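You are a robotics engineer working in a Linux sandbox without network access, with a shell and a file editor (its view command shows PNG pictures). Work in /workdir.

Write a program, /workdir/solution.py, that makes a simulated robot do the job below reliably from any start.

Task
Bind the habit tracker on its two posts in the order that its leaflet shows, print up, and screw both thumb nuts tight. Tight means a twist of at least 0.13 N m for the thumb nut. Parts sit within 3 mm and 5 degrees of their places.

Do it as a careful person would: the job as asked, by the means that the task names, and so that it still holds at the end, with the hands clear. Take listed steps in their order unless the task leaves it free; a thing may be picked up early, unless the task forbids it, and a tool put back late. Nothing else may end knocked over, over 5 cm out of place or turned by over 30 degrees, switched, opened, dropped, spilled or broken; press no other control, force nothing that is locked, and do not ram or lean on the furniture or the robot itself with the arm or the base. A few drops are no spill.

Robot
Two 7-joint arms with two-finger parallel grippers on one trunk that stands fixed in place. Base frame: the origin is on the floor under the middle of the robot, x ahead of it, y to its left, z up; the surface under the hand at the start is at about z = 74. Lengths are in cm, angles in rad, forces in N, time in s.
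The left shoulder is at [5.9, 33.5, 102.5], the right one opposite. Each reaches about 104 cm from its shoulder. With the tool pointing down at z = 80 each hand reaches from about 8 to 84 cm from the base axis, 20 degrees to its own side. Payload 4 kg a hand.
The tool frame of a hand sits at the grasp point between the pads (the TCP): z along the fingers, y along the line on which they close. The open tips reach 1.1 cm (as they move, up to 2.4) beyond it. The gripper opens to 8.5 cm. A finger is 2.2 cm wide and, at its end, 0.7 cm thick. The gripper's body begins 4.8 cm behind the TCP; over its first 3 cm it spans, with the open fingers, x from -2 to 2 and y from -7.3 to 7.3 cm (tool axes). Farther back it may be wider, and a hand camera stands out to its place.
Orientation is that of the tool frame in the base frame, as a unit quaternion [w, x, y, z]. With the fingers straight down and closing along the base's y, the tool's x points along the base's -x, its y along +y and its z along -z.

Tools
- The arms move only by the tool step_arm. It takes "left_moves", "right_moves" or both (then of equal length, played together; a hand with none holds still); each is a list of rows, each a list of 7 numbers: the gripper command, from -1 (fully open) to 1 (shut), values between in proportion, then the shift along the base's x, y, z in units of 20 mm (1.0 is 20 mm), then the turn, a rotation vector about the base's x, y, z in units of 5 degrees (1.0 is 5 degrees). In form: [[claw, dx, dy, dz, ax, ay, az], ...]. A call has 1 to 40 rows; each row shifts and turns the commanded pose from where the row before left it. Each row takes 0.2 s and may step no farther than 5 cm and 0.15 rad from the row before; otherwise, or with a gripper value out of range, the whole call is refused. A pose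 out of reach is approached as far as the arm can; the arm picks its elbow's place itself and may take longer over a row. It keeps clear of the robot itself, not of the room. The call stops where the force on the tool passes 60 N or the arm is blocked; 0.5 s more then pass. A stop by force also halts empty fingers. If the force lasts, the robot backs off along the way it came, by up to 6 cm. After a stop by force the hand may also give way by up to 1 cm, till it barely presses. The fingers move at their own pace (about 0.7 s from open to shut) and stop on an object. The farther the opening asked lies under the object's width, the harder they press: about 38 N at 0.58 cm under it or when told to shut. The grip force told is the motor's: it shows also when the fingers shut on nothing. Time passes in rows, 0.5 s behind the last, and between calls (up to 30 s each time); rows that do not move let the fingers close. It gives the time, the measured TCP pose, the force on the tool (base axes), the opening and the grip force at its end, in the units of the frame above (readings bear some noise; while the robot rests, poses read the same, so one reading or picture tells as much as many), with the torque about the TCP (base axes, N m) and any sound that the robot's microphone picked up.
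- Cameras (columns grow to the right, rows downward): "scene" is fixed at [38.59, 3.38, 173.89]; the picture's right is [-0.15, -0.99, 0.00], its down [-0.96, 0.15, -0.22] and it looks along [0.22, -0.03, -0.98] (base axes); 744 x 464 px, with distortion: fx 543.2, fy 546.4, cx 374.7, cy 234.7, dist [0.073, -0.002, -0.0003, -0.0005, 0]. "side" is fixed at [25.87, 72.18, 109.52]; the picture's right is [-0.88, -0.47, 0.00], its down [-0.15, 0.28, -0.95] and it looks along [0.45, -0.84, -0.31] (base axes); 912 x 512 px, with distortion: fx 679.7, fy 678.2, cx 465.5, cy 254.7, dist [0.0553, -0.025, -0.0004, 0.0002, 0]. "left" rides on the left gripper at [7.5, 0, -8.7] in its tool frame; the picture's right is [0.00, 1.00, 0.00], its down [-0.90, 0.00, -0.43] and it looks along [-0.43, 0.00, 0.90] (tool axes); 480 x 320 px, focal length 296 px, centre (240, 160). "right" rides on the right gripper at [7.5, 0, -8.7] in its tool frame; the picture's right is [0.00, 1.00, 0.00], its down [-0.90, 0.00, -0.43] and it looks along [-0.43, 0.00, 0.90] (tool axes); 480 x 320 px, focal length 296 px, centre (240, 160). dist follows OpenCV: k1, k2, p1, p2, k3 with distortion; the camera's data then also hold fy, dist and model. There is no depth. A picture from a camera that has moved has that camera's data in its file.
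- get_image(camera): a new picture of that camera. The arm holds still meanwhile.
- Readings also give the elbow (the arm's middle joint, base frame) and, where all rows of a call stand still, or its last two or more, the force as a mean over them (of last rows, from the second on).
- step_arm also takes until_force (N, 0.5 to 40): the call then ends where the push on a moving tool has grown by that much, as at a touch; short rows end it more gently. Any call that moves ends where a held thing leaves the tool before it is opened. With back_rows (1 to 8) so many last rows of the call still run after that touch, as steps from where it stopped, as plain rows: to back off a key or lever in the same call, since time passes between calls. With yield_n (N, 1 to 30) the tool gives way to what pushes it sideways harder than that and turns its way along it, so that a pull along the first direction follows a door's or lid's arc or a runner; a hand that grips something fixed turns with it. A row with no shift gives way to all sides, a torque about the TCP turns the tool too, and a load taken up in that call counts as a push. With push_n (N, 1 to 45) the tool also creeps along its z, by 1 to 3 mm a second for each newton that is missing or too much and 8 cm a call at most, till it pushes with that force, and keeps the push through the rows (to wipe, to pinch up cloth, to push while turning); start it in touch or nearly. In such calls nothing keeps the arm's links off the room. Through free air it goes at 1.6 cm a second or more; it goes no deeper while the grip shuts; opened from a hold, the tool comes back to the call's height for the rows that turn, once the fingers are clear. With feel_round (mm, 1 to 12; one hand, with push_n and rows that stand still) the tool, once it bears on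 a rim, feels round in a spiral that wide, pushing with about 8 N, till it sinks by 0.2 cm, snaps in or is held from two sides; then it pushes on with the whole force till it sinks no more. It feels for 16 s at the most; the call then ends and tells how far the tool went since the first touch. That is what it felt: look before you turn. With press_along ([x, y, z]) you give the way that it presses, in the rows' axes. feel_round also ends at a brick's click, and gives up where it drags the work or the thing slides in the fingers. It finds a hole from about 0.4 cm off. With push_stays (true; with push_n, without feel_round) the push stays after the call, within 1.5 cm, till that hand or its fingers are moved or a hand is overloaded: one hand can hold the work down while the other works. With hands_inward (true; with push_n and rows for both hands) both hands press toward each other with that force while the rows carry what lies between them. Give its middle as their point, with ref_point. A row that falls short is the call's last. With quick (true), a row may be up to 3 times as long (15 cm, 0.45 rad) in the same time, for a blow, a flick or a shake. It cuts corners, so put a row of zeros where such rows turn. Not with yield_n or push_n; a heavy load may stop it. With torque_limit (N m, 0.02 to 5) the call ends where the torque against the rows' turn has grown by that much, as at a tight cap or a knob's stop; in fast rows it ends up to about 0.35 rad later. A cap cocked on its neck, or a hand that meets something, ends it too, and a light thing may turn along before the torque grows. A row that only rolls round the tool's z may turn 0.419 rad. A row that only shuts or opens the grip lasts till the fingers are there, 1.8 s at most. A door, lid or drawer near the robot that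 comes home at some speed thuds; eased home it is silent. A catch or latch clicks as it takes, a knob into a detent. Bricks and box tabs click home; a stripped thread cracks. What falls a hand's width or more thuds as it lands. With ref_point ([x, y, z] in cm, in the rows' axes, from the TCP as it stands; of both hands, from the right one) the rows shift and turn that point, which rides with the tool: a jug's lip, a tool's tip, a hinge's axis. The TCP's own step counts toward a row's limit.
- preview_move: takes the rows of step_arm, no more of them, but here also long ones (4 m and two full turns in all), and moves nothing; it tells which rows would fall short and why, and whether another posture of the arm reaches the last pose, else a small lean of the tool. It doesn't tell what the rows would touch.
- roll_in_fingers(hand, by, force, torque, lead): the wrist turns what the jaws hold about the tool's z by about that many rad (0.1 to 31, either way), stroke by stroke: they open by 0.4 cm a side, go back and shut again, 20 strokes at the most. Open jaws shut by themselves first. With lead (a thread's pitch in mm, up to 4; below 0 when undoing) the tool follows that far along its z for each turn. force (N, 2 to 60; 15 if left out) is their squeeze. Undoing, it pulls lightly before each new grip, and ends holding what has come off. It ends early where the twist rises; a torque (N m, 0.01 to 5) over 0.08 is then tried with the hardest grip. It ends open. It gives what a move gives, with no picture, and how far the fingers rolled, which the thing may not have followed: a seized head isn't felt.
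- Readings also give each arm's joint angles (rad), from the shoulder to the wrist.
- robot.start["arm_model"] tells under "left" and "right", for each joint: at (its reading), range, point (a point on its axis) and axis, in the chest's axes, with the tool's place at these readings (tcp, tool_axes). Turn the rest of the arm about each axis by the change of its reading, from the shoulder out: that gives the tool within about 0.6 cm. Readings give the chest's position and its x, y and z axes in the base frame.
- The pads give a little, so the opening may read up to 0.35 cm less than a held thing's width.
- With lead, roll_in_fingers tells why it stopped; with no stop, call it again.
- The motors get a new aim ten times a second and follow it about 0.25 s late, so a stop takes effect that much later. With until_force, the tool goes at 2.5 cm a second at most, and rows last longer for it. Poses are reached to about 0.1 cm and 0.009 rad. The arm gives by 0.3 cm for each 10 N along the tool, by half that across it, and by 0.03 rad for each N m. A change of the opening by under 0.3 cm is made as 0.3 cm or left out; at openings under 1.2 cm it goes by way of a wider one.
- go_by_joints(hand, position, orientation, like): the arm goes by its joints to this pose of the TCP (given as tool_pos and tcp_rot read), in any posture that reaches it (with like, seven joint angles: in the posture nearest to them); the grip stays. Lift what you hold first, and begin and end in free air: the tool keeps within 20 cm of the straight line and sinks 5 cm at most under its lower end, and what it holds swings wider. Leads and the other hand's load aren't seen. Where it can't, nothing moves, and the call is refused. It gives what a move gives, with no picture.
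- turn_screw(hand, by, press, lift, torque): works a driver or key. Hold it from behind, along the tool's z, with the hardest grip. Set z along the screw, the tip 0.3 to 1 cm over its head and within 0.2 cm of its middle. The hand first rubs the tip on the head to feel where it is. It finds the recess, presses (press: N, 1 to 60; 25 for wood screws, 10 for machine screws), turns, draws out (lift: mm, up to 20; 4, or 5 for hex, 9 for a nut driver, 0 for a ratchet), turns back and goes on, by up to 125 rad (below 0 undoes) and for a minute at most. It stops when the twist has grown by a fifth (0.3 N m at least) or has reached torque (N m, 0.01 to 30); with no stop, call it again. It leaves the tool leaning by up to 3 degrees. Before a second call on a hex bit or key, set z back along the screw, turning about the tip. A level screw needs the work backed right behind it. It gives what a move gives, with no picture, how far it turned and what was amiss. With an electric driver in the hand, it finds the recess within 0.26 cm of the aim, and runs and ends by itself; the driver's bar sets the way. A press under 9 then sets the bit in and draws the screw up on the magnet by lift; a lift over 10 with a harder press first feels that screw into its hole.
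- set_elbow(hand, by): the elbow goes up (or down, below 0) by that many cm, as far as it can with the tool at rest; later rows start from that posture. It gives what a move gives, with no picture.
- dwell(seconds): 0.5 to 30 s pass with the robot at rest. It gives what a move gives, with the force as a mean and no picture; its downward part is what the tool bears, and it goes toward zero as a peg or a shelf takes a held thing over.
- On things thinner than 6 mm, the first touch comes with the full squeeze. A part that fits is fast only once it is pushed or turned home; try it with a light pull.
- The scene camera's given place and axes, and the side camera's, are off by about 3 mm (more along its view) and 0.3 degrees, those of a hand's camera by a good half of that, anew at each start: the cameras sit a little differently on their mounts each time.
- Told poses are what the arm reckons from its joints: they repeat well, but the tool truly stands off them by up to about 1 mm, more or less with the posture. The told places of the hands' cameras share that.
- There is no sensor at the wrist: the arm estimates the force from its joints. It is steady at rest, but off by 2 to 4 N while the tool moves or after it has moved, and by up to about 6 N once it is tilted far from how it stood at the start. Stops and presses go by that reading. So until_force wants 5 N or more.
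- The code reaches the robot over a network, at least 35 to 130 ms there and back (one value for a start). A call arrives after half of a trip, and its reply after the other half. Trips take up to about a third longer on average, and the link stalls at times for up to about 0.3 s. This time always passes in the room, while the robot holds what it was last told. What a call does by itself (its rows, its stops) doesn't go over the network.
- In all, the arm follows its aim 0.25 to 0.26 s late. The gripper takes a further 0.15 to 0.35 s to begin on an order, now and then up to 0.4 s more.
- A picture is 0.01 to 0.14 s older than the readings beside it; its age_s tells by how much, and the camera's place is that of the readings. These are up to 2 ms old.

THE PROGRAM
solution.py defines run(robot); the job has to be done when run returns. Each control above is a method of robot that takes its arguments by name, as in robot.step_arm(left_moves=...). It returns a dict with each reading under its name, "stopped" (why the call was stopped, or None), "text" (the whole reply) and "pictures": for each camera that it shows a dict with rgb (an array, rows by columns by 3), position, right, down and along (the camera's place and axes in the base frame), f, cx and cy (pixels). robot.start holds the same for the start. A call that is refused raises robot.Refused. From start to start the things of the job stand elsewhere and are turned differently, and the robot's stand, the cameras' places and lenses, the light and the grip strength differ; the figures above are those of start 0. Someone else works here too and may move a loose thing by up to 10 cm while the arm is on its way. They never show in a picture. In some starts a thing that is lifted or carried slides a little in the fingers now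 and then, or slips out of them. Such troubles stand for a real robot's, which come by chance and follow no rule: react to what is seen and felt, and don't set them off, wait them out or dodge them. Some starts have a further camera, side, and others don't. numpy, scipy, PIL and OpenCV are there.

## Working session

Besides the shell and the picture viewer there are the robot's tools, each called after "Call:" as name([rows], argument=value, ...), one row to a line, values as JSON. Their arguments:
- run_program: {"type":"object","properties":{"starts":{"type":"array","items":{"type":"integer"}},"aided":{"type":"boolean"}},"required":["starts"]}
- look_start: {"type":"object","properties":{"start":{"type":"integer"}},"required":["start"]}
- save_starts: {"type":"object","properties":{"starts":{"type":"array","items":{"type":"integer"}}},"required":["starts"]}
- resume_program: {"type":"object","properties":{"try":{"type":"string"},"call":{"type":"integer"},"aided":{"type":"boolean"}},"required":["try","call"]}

Start 0 reads:
time_s: 0.0
left_tool_pos: [48.86, 23.75, 98.49]
left_tcp_rot: [0.001, 0.0, 1.0, -0.001]
left_force: [0.0, 0.0, 0.0]
left_moment: [0.0, 0.0, 0.0]
left_finger_gap: 8.53
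left_grasp_force: 0.0
left_joint angles: [-0.265, 0.454, -0.702, 1.595, 0.307, 1.204, 2.646]
left_elbow: [23.31, 38.39, 140.49]
right_tool_pos: [50.38, -20.33, 103.83]
right_tcp_rot: [0.0, 0.0, 1.0, 0.0]
right_force: [0.0, 0.0, 0.0]
right_moment: [0.0, 0.0, 0.0]
right_finger_gap: 8.53
right_grasp_force: 0.0
right_joint angles: [-0.087, 0.436, -0.564, 1.398, 0.232, 1.375, 2.662]
right_elbow: [23.3, -35.2, 140.78]
chest position: [0.0, -0.01, 102.48]
chest axes: [[1.0, 0.0, 0.0], [0.0, 1.0, 0.0], [0.0, 0.0, 1.0]]
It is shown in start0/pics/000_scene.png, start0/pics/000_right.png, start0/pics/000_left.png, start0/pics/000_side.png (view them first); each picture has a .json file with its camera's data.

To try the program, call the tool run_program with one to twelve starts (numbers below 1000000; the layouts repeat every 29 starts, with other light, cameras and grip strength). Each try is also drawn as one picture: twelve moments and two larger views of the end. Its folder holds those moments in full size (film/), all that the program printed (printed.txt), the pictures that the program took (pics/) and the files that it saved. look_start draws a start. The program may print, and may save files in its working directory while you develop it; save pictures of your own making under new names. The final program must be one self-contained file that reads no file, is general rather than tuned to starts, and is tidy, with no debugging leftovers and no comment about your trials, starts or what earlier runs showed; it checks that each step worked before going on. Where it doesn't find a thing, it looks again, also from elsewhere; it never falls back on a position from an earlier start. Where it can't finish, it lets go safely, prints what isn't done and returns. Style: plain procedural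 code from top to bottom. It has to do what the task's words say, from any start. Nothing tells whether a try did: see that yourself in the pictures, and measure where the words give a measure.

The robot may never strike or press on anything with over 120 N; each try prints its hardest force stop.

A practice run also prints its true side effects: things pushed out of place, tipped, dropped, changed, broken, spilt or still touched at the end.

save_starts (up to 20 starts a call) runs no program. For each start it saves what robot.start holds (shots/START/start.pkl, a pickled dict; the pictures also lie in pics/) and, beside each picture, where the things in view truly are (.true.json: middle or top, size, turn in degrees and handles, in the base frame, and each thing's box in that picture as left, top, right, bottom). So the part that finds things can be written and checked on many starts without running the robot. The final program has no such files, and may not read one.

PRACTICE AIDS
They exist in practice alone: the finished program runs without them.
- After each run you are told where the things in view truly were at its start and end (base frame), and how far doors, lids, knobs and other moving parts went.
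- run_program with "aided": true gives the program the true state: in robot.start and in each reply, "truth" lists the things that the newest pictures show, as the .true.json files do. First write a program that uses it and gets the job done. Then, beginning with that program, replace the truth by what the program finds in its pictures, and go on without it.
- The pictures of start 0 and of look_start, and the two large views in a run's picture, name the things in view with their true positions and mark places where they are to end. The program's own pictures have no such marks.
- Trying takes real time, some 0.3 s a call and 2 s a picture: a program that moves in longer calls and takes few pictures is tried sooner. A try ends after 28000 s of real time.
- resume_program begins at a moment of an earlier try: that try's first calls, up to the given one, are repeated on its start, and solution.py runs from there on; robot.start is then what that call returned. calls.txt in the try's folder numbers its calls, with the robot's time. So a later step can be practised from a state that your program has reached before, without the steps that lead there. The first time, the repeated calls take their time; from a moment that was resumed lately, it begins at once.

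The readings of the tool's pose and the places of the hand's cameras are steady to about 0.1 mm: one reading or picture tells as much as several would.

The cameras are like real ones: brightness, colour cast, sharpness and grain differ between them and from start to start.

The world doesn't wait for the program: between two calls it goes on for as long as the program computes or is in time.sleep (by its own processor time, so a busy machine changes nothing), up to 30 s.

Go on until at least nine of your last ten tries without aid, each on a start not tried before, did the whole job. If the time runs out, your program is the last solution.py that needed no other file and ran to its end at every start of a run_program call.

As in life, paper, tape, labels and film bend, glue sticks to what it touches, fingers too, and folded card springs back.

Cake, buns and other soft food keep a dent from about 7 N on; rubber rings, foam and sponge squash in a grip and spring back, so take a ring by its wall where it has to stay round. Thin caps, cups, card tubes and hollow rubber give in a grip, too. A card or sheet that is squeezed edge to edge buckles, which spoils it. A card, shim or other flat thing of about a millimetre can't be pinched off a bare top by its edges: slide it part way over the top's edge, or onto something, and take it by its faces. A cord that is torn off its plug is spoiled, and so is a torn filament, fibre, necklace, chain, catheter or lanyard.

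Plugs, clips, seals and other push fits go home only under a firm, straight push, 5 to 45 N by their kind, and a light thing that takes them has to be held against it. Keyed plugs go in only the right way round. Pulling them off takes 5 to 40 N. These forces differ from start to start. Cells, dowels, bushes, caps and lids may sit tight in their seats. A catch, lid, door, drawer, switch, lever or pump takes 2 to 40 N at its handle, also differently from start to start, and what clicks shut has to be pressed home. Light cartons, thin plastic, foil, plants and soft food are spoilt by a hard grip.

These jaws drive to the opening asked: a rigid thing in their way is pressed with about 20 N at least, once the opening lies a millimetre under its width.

```bash
cd /workdir; ls -laR . | head -50; cat start0/pics/*.json; nproc; free -g; python3 -c "import cv2, scipy, numpy; print(cv2.__version__, scipy.__version__, numpy.__version__)"
```

```text
.:
total 16
drwxr-xr-x  4 agent agent 4096 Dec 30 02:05 .
drwxr-xr-x 22 root  root  4096 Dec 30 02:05 ..
drwxr-xr-x  2 agent agent 4096 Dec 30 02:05 pics
drwxr-xr-x  3 agent agent 4096 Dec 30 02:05 start0

./pics:
total 8
drwxr-xr-x 2 agent agent 4096 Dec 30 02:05 .
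drwxr-xr-x 4 agent agent 4096 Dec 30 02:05 ..

./start0:
total 12
drwxr-xr-x 3 agent agent 4096 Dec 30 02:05 .
drwxr-xr-x 4 agent agent 4096 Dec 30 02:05 ..
drwxr-xr-x 2 agent agent 4096 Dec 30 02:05 pics

./start0/pics:
total 1540
drwxr-xr-x 2 agent agent   4096 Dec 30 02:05 .
drwxr-xr-x 3 agent agent   4096 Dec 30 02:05 ..
-rw-r--r-- 1 agent agent    192 Jan  1  1970 000_left.json
-rw-r--r-- 1 agent agent 197867 Jan  1  1970 000_left.png
-rw-r--r-- 1 agent agent    193 Jan  1  1970 000_right.json
-rw-r--r-- 1 agent agent 195813 Jan  1  1970 000_right.png
-rw-r--r-- 1 agent agent    274 Jan  1  1970 000_scene.json
-rw-r--r-- 1 agent agent 488010 Jan  1  1970 000_scene.png
-rw-r--r-- 1 agent agent    274 Jan  1  1970 000_side.json
-rw-r--r-- 1 agent agent 662097 Jan  1  1970 000_side.png
{"position": [41.35, 23.85, 107.25], "right": [-0.0001, 1.0, 0.0003], "down": [0.9019, -0.0001, 0.432], "along": [0.432, 0.0004, -0.9019], "f": 295.9, "cx": 240.0, "cy": 160.0, "age_s": 0.029}{"position": [42.78, -20.43, 112.57], "right": [-0.0015, 1.0, 0.0007], "down": [0.9027, 0.001, 0.4304], "along": [0.4304, 0.0013, -0.9027], "f": 295.9, "cx": 240.0, "cy": 160.0, "age_s": 0.053}{"position": [38.59, 3.38, 173.89], "right": [-0.1519, -0.9884, 0.0], "down": [-0.9644, 0.1482, -0.2188], "along": [0.2163, -0.0332, -0.9758], "f": 543.2, "cx": 374.7, "cy": 234.7, "fy": 546.4, "dist": [0.073, -0.002, -0.0003, -0.0005, 0], "model": "radial", "age_s": 0.027}{"position": [25.87, 72.18, 109.52], "right": [-0.8827, -0.4699, 0.0], "down": [-0.1477, 0.2774, -0.9493], "along": [0.4461, -0.838, -0.3142], "f": 679.7, "cx": 465.5, "cy": 254.7, "fy": 678.2, "dist": [0.0553, -0.025, -0.0004, 0.0002, 0], "model": "radial", "age_s": 0.045}2
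               total        used        free      shared  buff/cache   available
Mem:               3           0           3           0           0           3
Swap:              0           0           0
4.12.0 1.16.1 2.3.5
```

View /workdir/start0/pics/000_scene.png

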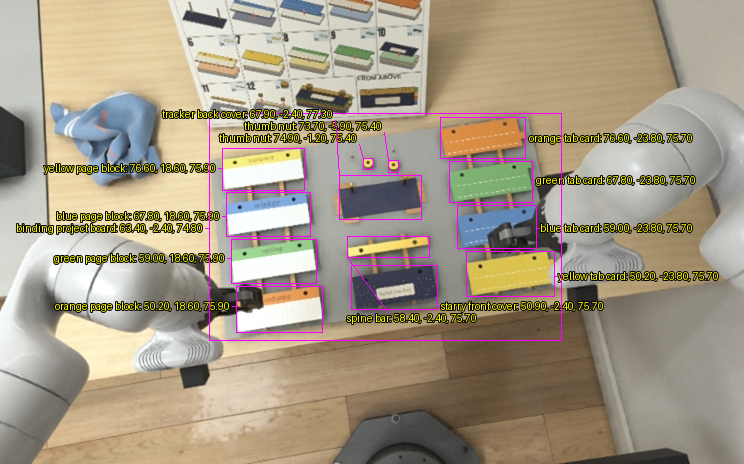

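View /workdir/start0/pics/000_right.png

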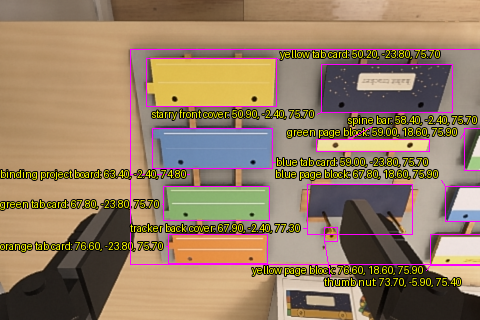

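View /workdir/start0/pics/000_left.png

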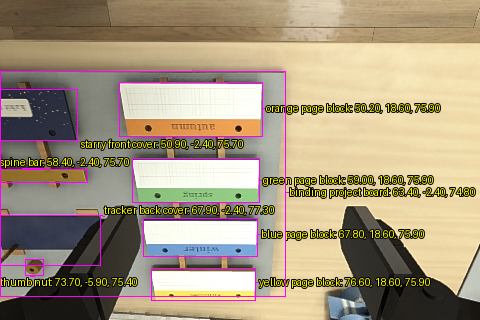

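View /workdir/start0/pics/000_side.png

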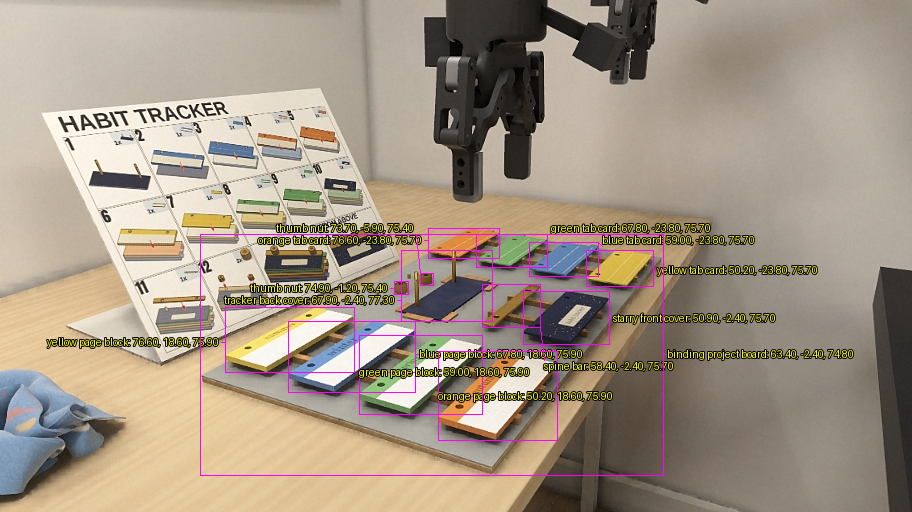

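Call:
save_starts(starts=[0,1,2,3,4,5,6,7,8,9,10,11,12,13,14,15,16,17,18,19])

```text
shots/0: start.pkl, pics/000_scene.true.json, pics/000_right.true.json, pics/000_left.true.json, pics/000_side.true.json
shots/1: start.pkl, pics/000_scene.true.json, pics/000_right.true.json, pics/000_left.true.json, pics/000_side.true.json
shots/2: start.pkl, pics/000_scene.true.json, pics/000_right.true.json, pics/000_left.true.json, pics/000_side.true.json
shots/3: start.pkl, pics/000_scene.true.json, pics/000_right.true.json, pics/000_left.true.json, pics/000_side.true.json
shots/4: start.pkl, pics/000_scene.true.json, pics/000_right.true.json, pics/000_left.true.json, pics/000_side.true.json
shots/5: start.pkl, pics/000_scene.true.json, pics/000_right.true.json, pics/000_left.true.json, pics/000_side.true.json
shots/6: start.pkl, pics/000_scene.true.json, pics/000_right.true.json, pics/000_left.true.json, pics/000_side.true.json
shots/7: start.pkl, pics/000_scene.true.json, pics/000_right.true.json, pics/000_left.true.json, pics/000_side.true.json
shots/8: start.pkl, pics/000_scene.true.json, pics/000_right.true.json, pics/000_left.true.json, pics/000_side.true.json
shots/9: start.pkl, pics/000_scene.true.json, pics/000_right.true.json, pics/000_left.true.json, pics/000_side.true.json
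shots/10: start.pkl, pics/000_scene.true.json, pics/000_right.true.json, pics/000_left.true.json, pics/000_side.true.json
shots/11: start.pkl, pics/000_scene.true.json, pics/000_right.true.json, pics/000_left.true.json, pics/000_side.true.json
shots/12: start.pkl, pics/000_scene.true.json, pics/000_right.true.json, pics/000_left.true.json, pics/000_side.true.json
shots/13: start.pkl, pics/000_scene.true.json, pics/000_right.true.json, pics/000_left.true.json, pics/000_side.true.json
shots/14: start.pkl, pics/000_scene.true.json, pics/000_right.true.json, pics/000_left.true.json, pics/000_side.true.json
shots/15: start.pkl, pics/000_scene.true.json, pics/000_right.true.json, pics/000_left.true.json, pics/000_side.true.json
shots/16: start.pkl, pics/000_scene.true.json, pics/000_right.true.json, pics/000_left.true.json, pics/000_side.true.json
shots/17: start.pkl, pics/000_scene.true.json, pics/000_right.true.json, pics/000_left.true.json, pics/000_side.true.json
shots/18: start.pkl, pics/000_scene.true.json, pics/000_right.true.json, pics/000_left.true.json, pics/000_side.true.json
shots/19: start.pkl, pics/000_scene.true.json, pics/000_right.true.json, pics/000_left.true.json, pics/000_side.true.json
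```

```bash
cd /workdir; ls shots/0 shots/0/pics; cat shots/0/pics/000_scene.true.json; python3 -c "
import pickle
d=pickle.load(open('shots/0/start.pkl','rb'))
for k,v in d.items():
    if k=='pictures':
        for c,p in v.items(): print(c,{a:(b if a!='rgb' else b.shape) for a,b in p.items()})
    else: print(k,v)
"
```

```text
shots/0:
pics
start.pkl

shots/0/pics:
000_left.json
000_left.png
000_left.true.json
000_right.json
000_right.png
000_right.true.json
000_scene.json
000_scene.png
000_scene.true.json
000_side.json
000_side.png
000_side.true.json
{"time_s": 0.0, "things": [{"name": "blue page block", "centre": [67.8, 18.6, 75.9], "size": [14.8, 5.8, 0.6], "yaw": -90.0, "tilt": 0, "foot_top_z": [75.6, 76.2], "box": [226, 192, 310, 236]}, {"name": "blue tab card", "centre": [59.0, -23.8, 75.7], "size": [15.7, 5.8, 0.2], "yaw": -90.0, "tilt": 0, "foot_top_z": [75.6, 75.8], "box": [457, 205, 536, 248]}, {"name": "orange page block", "centre": [50.2, 18.6, 75.9], "size": [14.8, 5.8, 0.6], "yaw": -90.0, "tilt": 0, "foot_top_z": [75.6, 76.2], "box": [236, 286, 322, 332]}, {"name": "orange tab card", "centre": [76.6, -23.8, 75.7], "size": [15.7, 5.8, 0.2], "yaw": -90.0, "tilt": 0, "foot_top_z": [75.6, 75.8], "box": [440, 117, 525, 158]}, {"name": "yellow page block", "centre": [76.6, 18.6, 75.9], "size": [14.8, 5.8, 0.6], "yaw": -90.0, "tilt": 0, "foot_top_z": [75.6, 76.2], "box": [222, 148, 304, 190]}, {"name": "yellow tab card", "centre": [50.2, -23.8, 75.7], "size": [15.7, 5.8, 0.2], "yaw": -90.0, "tilt": 0, "foot_top_z": [75.6, 75.8], "box": [466, 251, 554, 296]}, {"name": "green page block", "centre": [59.0, 18.6, 75.9], "size": [14.8, 5.8, 0.6], "yaw": -90.0, "tilt": 0, "foot_top_z": [75.6, 76.2], "box": [231, 239, 316, 283]}, {"name": "green tab card", "centre":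 [67.8, -23.8, 75.7], "size": [15.7, 5.8, 0.2], "yaw": -90.0, "tilt": 0, "foot_top_z": [75.6, 75.8], "box": [449, 161, 532, 202]}, {"name": "starry front cover", "centre": [50.9, -2.4, 75.7], "size": [14.8, 5.8, 0.3], "yaw": -90.0, "tilt": 0, "foot_top_z": [75.6, 75.9], "box": [351, 265, 437, 309]}, {"name": "spine bar", "centre": [58.4, -2.4, 75.7], "size": [14.8, 1.6, 0.3], "yaw": -90.0, "tilt": 0, "foot_top_z": [75.6, 75.9], "box": [347, 236, 429, 257]}, {"name": "thumb nut", "centre": [74.9, -1.2, 75.4], "size": [1.8, 1.8, 1.2], "yaw": 89.0, "tilt": 0, "foot_top_z": [74.8, 76.0], "box": [363, 158, 373, 169]}, {"name": "thumb nut", "centre": [73.7, -5.9, 75.4], "size": [1.8, 1.8, 1.2], "yaw": -80.0, "tilt": 0, "foot_top_z": [74.8, 76.0], "box": [388, 160, 398, 172]}, {"name": "binding project board", "centre": [63.4, -2.4, 74.8], "size": [62.0, 34.0, 1.6], "yaw": -90.0, "tilt": 0, "foot_top_z": [74.0, 75.6], "box": [209, 113, 561, 340]}, {"name": "tracker back cover", "centre": [67.9, -2.4, 77.3], "size": [14.8, 5.8, 5.1], "yaw": -90.0, "tilt": 0, "foot_top_z": [74.8, 79.9], "box": [339, 175, 421, 219]}]}stopped None
text time_s: 0.0
left_tool_pos: [48.86, 23.75, 98.49]
left_tcp_rot: [0.001, 0.0, 1.0, -0.001]
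left_force: [0.0, 0.0, 0.0]
left_moment: [0.0, 0.0, 0.0]
left_finger_gap: 8.53
left_grasp_force: 0.0
left_joint angles: [-0.265, 0.454, -0.702, 1.595, 0.307, 1.204, 2.646]
left_elbow: [23.31, 38.39, 140.49]
right_tool_pos: [50.38, -20.33, 103.83]
right_tcp_rot: [0.0, 0.0, 1.0, 0.0]
right_force: [0.0, 0.0, 0.0]
right_moment: [0.0, 0.0, 0.0]
right_finger_gap: 8.53
right_grasp_force: 0.0
right_joint angles: [-0.087, 0.436, -0.564, 1.398, 0.232, 1.375, 2.662]
right_elbow: [23.3, -35.2, 140.78]
chest position: [0.0, -0.01, 102.48]
chest axes: [[1.0, 0.0, 0.0], [0.0, 1.0, 0.0], [0.0, 0.0, 1.0]]
time_s 0.0
left_tool_pos [48.86, 23.75, 98.49]
left_tcp_rot [0.001, 0.0, 1.0, -0.001]
left_force [0.0, 0.0, 0.0]
left_moment [0.0, 0.0, 0.0]
left_finger_gap 8.53
left_grasp_force 0.0
left_joint angles [-0.265, 0.454, -0.702, 1.595, 0.307, 1.204, 2.646]
left_elbow [23.31, 38.39, 140.49]
right_tool_pos [50.38, -20.33, 103.83]
right_tcp_rot [0.0, 0.0, 1.0, 0.0]
right_force [0.0, 0.0, 0.0]
right_moment [0.0, 0.0, 0.0]
right_finger_gap 8.53
right_grasp_force 0.0
right_joint angles [-0.087, 0.436, -0.564, 1.398, 0.232, 1.375, 2.662]
right_elbow [23.3, -35.2, 140.78]
chest position [0.0, -0.01, 102.48]
chest axes [[1.0, 0.0, 0.0], [0.0, 1.0, 0.0], [0.0, 0.0, 1.0]]
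scene {'position': array([ 38.59,   3.38, 173.89]), 'right': array([-0.1519, -0.9884,  0.    ]), 'down': array([-0.9644,  0.1482, -0.2188]), 'along': array([ 0.2163, -0.0332, -0.9758]), 'f': 543.2, 'cx': 374.7, 'cy': 234.7, 'fy': 546.4, 'dist': array([ 0.073 , -0.002 , -0.0003, -0.0005,  0.    ]), 'model': 'radial', 'age_s': 0.027, 'rgb': (464, 744, 3)}
right {'position': array([ 42.78, -20.43, 112.57]), 'right': array([-1.5e-03,  1.0e+00,  7.0e-04]), 'down': array([0.9027, 0.001 , 0.4304]), 'along': array([ 0.4304,  0.0013, -0.9027]), 'f': 295.9, 'cx': 240.0, 'cy': 160.0, 'age_s': 0.053, 'rgb': (320, 480, 3)}
left {'position': array([ 41.35,  23.85, 107.25]), 'right': array([-1.e-04,  1.e+00,  3.e-04]), 'down': array([ 9.019e-01, -1.000e-04,  4.320e-01]), 'along': array([ 4.320e-01,  4.000e-04, -9.019e-01]), 'f': 295.9, 'cx': 240.0, 'cy': 160.0, 'age_s': 0.029, 'rgb': (320, 480, 3)}
side {'position': array([ 25.87,  72.18, 109.52]), 'right': array([-0.8827, -0.4699,  0.    ]), 'down': array([-0.1477,  0.2774, -0.9493]), 'along': array([ 0.4461, -0.838 , -0.3142]), 'f': 679.7, 'cx': 465.5, 'cy': 254.7, 'fy': 678.2, 'dist': array([ 0.0553, -0.025 , -0.0004,  0.0002,  0.    ]), 'model': 'radial', 'age_s': 0.045, 'rgb': (512, 912, 3)}
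arm_model {'left': {'at': [-0.26512, 0.45361, -0.70145, 1.5961, 0.30735, 1.20375, 2.64505], 'range': [[-3.05433, 3.05433], [-2.19911, 2.19911], [-3.05433, 3.05433], [0.03491, 2.53073], [-3.05433, 3.05433], [-2.04204, 2.04204], [-3.05433, 3.05433]], 'point': [[6.0, 33.0, -12.84], [5.86, 33.52, 0.0], [14.59, 36.55, 18.91], [23.26, 38.4, 38.0], [40.14, 28.54, 30.73], [48.82, 23.81, 26.95], [48.84, 23.77, 10.2]], 'axis': [[0.0, 0.0, -1.0], [-0.262, 0.9651, 0.0], [0.4229, 0.1148, 0.8989], [0.3597, 0.8892, -0.2828], [0.8208, -0.4457, -0.3574], [0.4771, 0.8788, -0.0003], [0.0013, -0.001, -1.0]], 'slides': [False, False, False, False, False, False, False], 'tcp': [48.85, 23.76, -4.0], 'tool_axes': [[-1.0, 0.0008, -0.0013], [0.0008, 1.0, -0.001], [0.0013, -0.001, -1.0]]}, 'right': {'at': [-0.08727, 0.43546, -0.56392, 1.39783, 0.23195, 1.37497, 2.6625], 'range': [[-3.05433, 3.05433], [-2.19911, 2.19911], [-3.05433, 3.05433], [0.03491, 2.53073], [-3.05433, 3.05433], [-2.04204, 2.04204], [-3.05433, 3.05433]], 'point': [[6.0, -33.0, -12.84], [5.95, -33.54, 0.0], [14.74, -34.94, 19.07], [23.32, -35.15, 38.29], [41.2, -25.16, 34.37], [50.4, -20.35, 32.3], [50.39, -20.34, 15.56]], 'axis': [[0.0, 0.0, 1.0], [0.0871, 0.9962, 0.0], [-0.4202, 0.0367, -0.9067], [-0.4092, 0.8842, 0.2255], [-0.8702, -0.4525, 0.1951], [-0.4613, 0.8872, -0.0001], [0.0004, 0.0003, 1.0]], 'slides': [False, False, False, False, False, False, False], 'tcp': [50.39, -20.34, 1.35], 'tool_axes': [[-1.0, -0.0003, 0.0004], [-0.0003, 1.0, -0.0003], [-0.0004, -0.0003, -1.0]]}}
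```

Call:
save_starts(starts=[20,21,22,23,24,25,26,27,28])

```text
shots/20: start.pkl, pics/000_scene.true.json, pics/000_right.true.json, pics/000_left.true.json, pics/000_side.true.json
shots/21: start.pkl, pics/000_scene.true.json, pics/000_right.true.json, pics/000_left.true.json, pics/000_side.true.json
shots/22: start.pkl, pics/000_scene.true.json, pics/000_right.true.json, pics/000_left.true.json, pics/000_side.true.json
shots/23: start.pkl, pics/000_scene.true.json, pics/000_right.true.json, pics/000_left.true.json, pics/000_side.true.json
shots/24: start.pkl, pics/000_scene.true.json, pics/000_right.true.json, pics/000_left.true.json, pics/000_side.true.json
shots/25: start.pkl, pics/000_scene.true.json, pics/000_right.true.json, pics/000_left.true.json, pics/000_side.true.json
shots/26: start.pkl, pics/000_scene.true.json, pics/000_right.true.json, pics/000_left.true.json, pics/000_side.true.json
shots/27: start.pkl, pics/000_scene.true.json, pics/000_right.true.json, pics/000_left.true.json, pics/000_side.true.json
shots/28: start.pkl, pics/000_scene.true.json, pics/000_right.true.json, pics/000_left.true.json, pics/000_side.true.json
```

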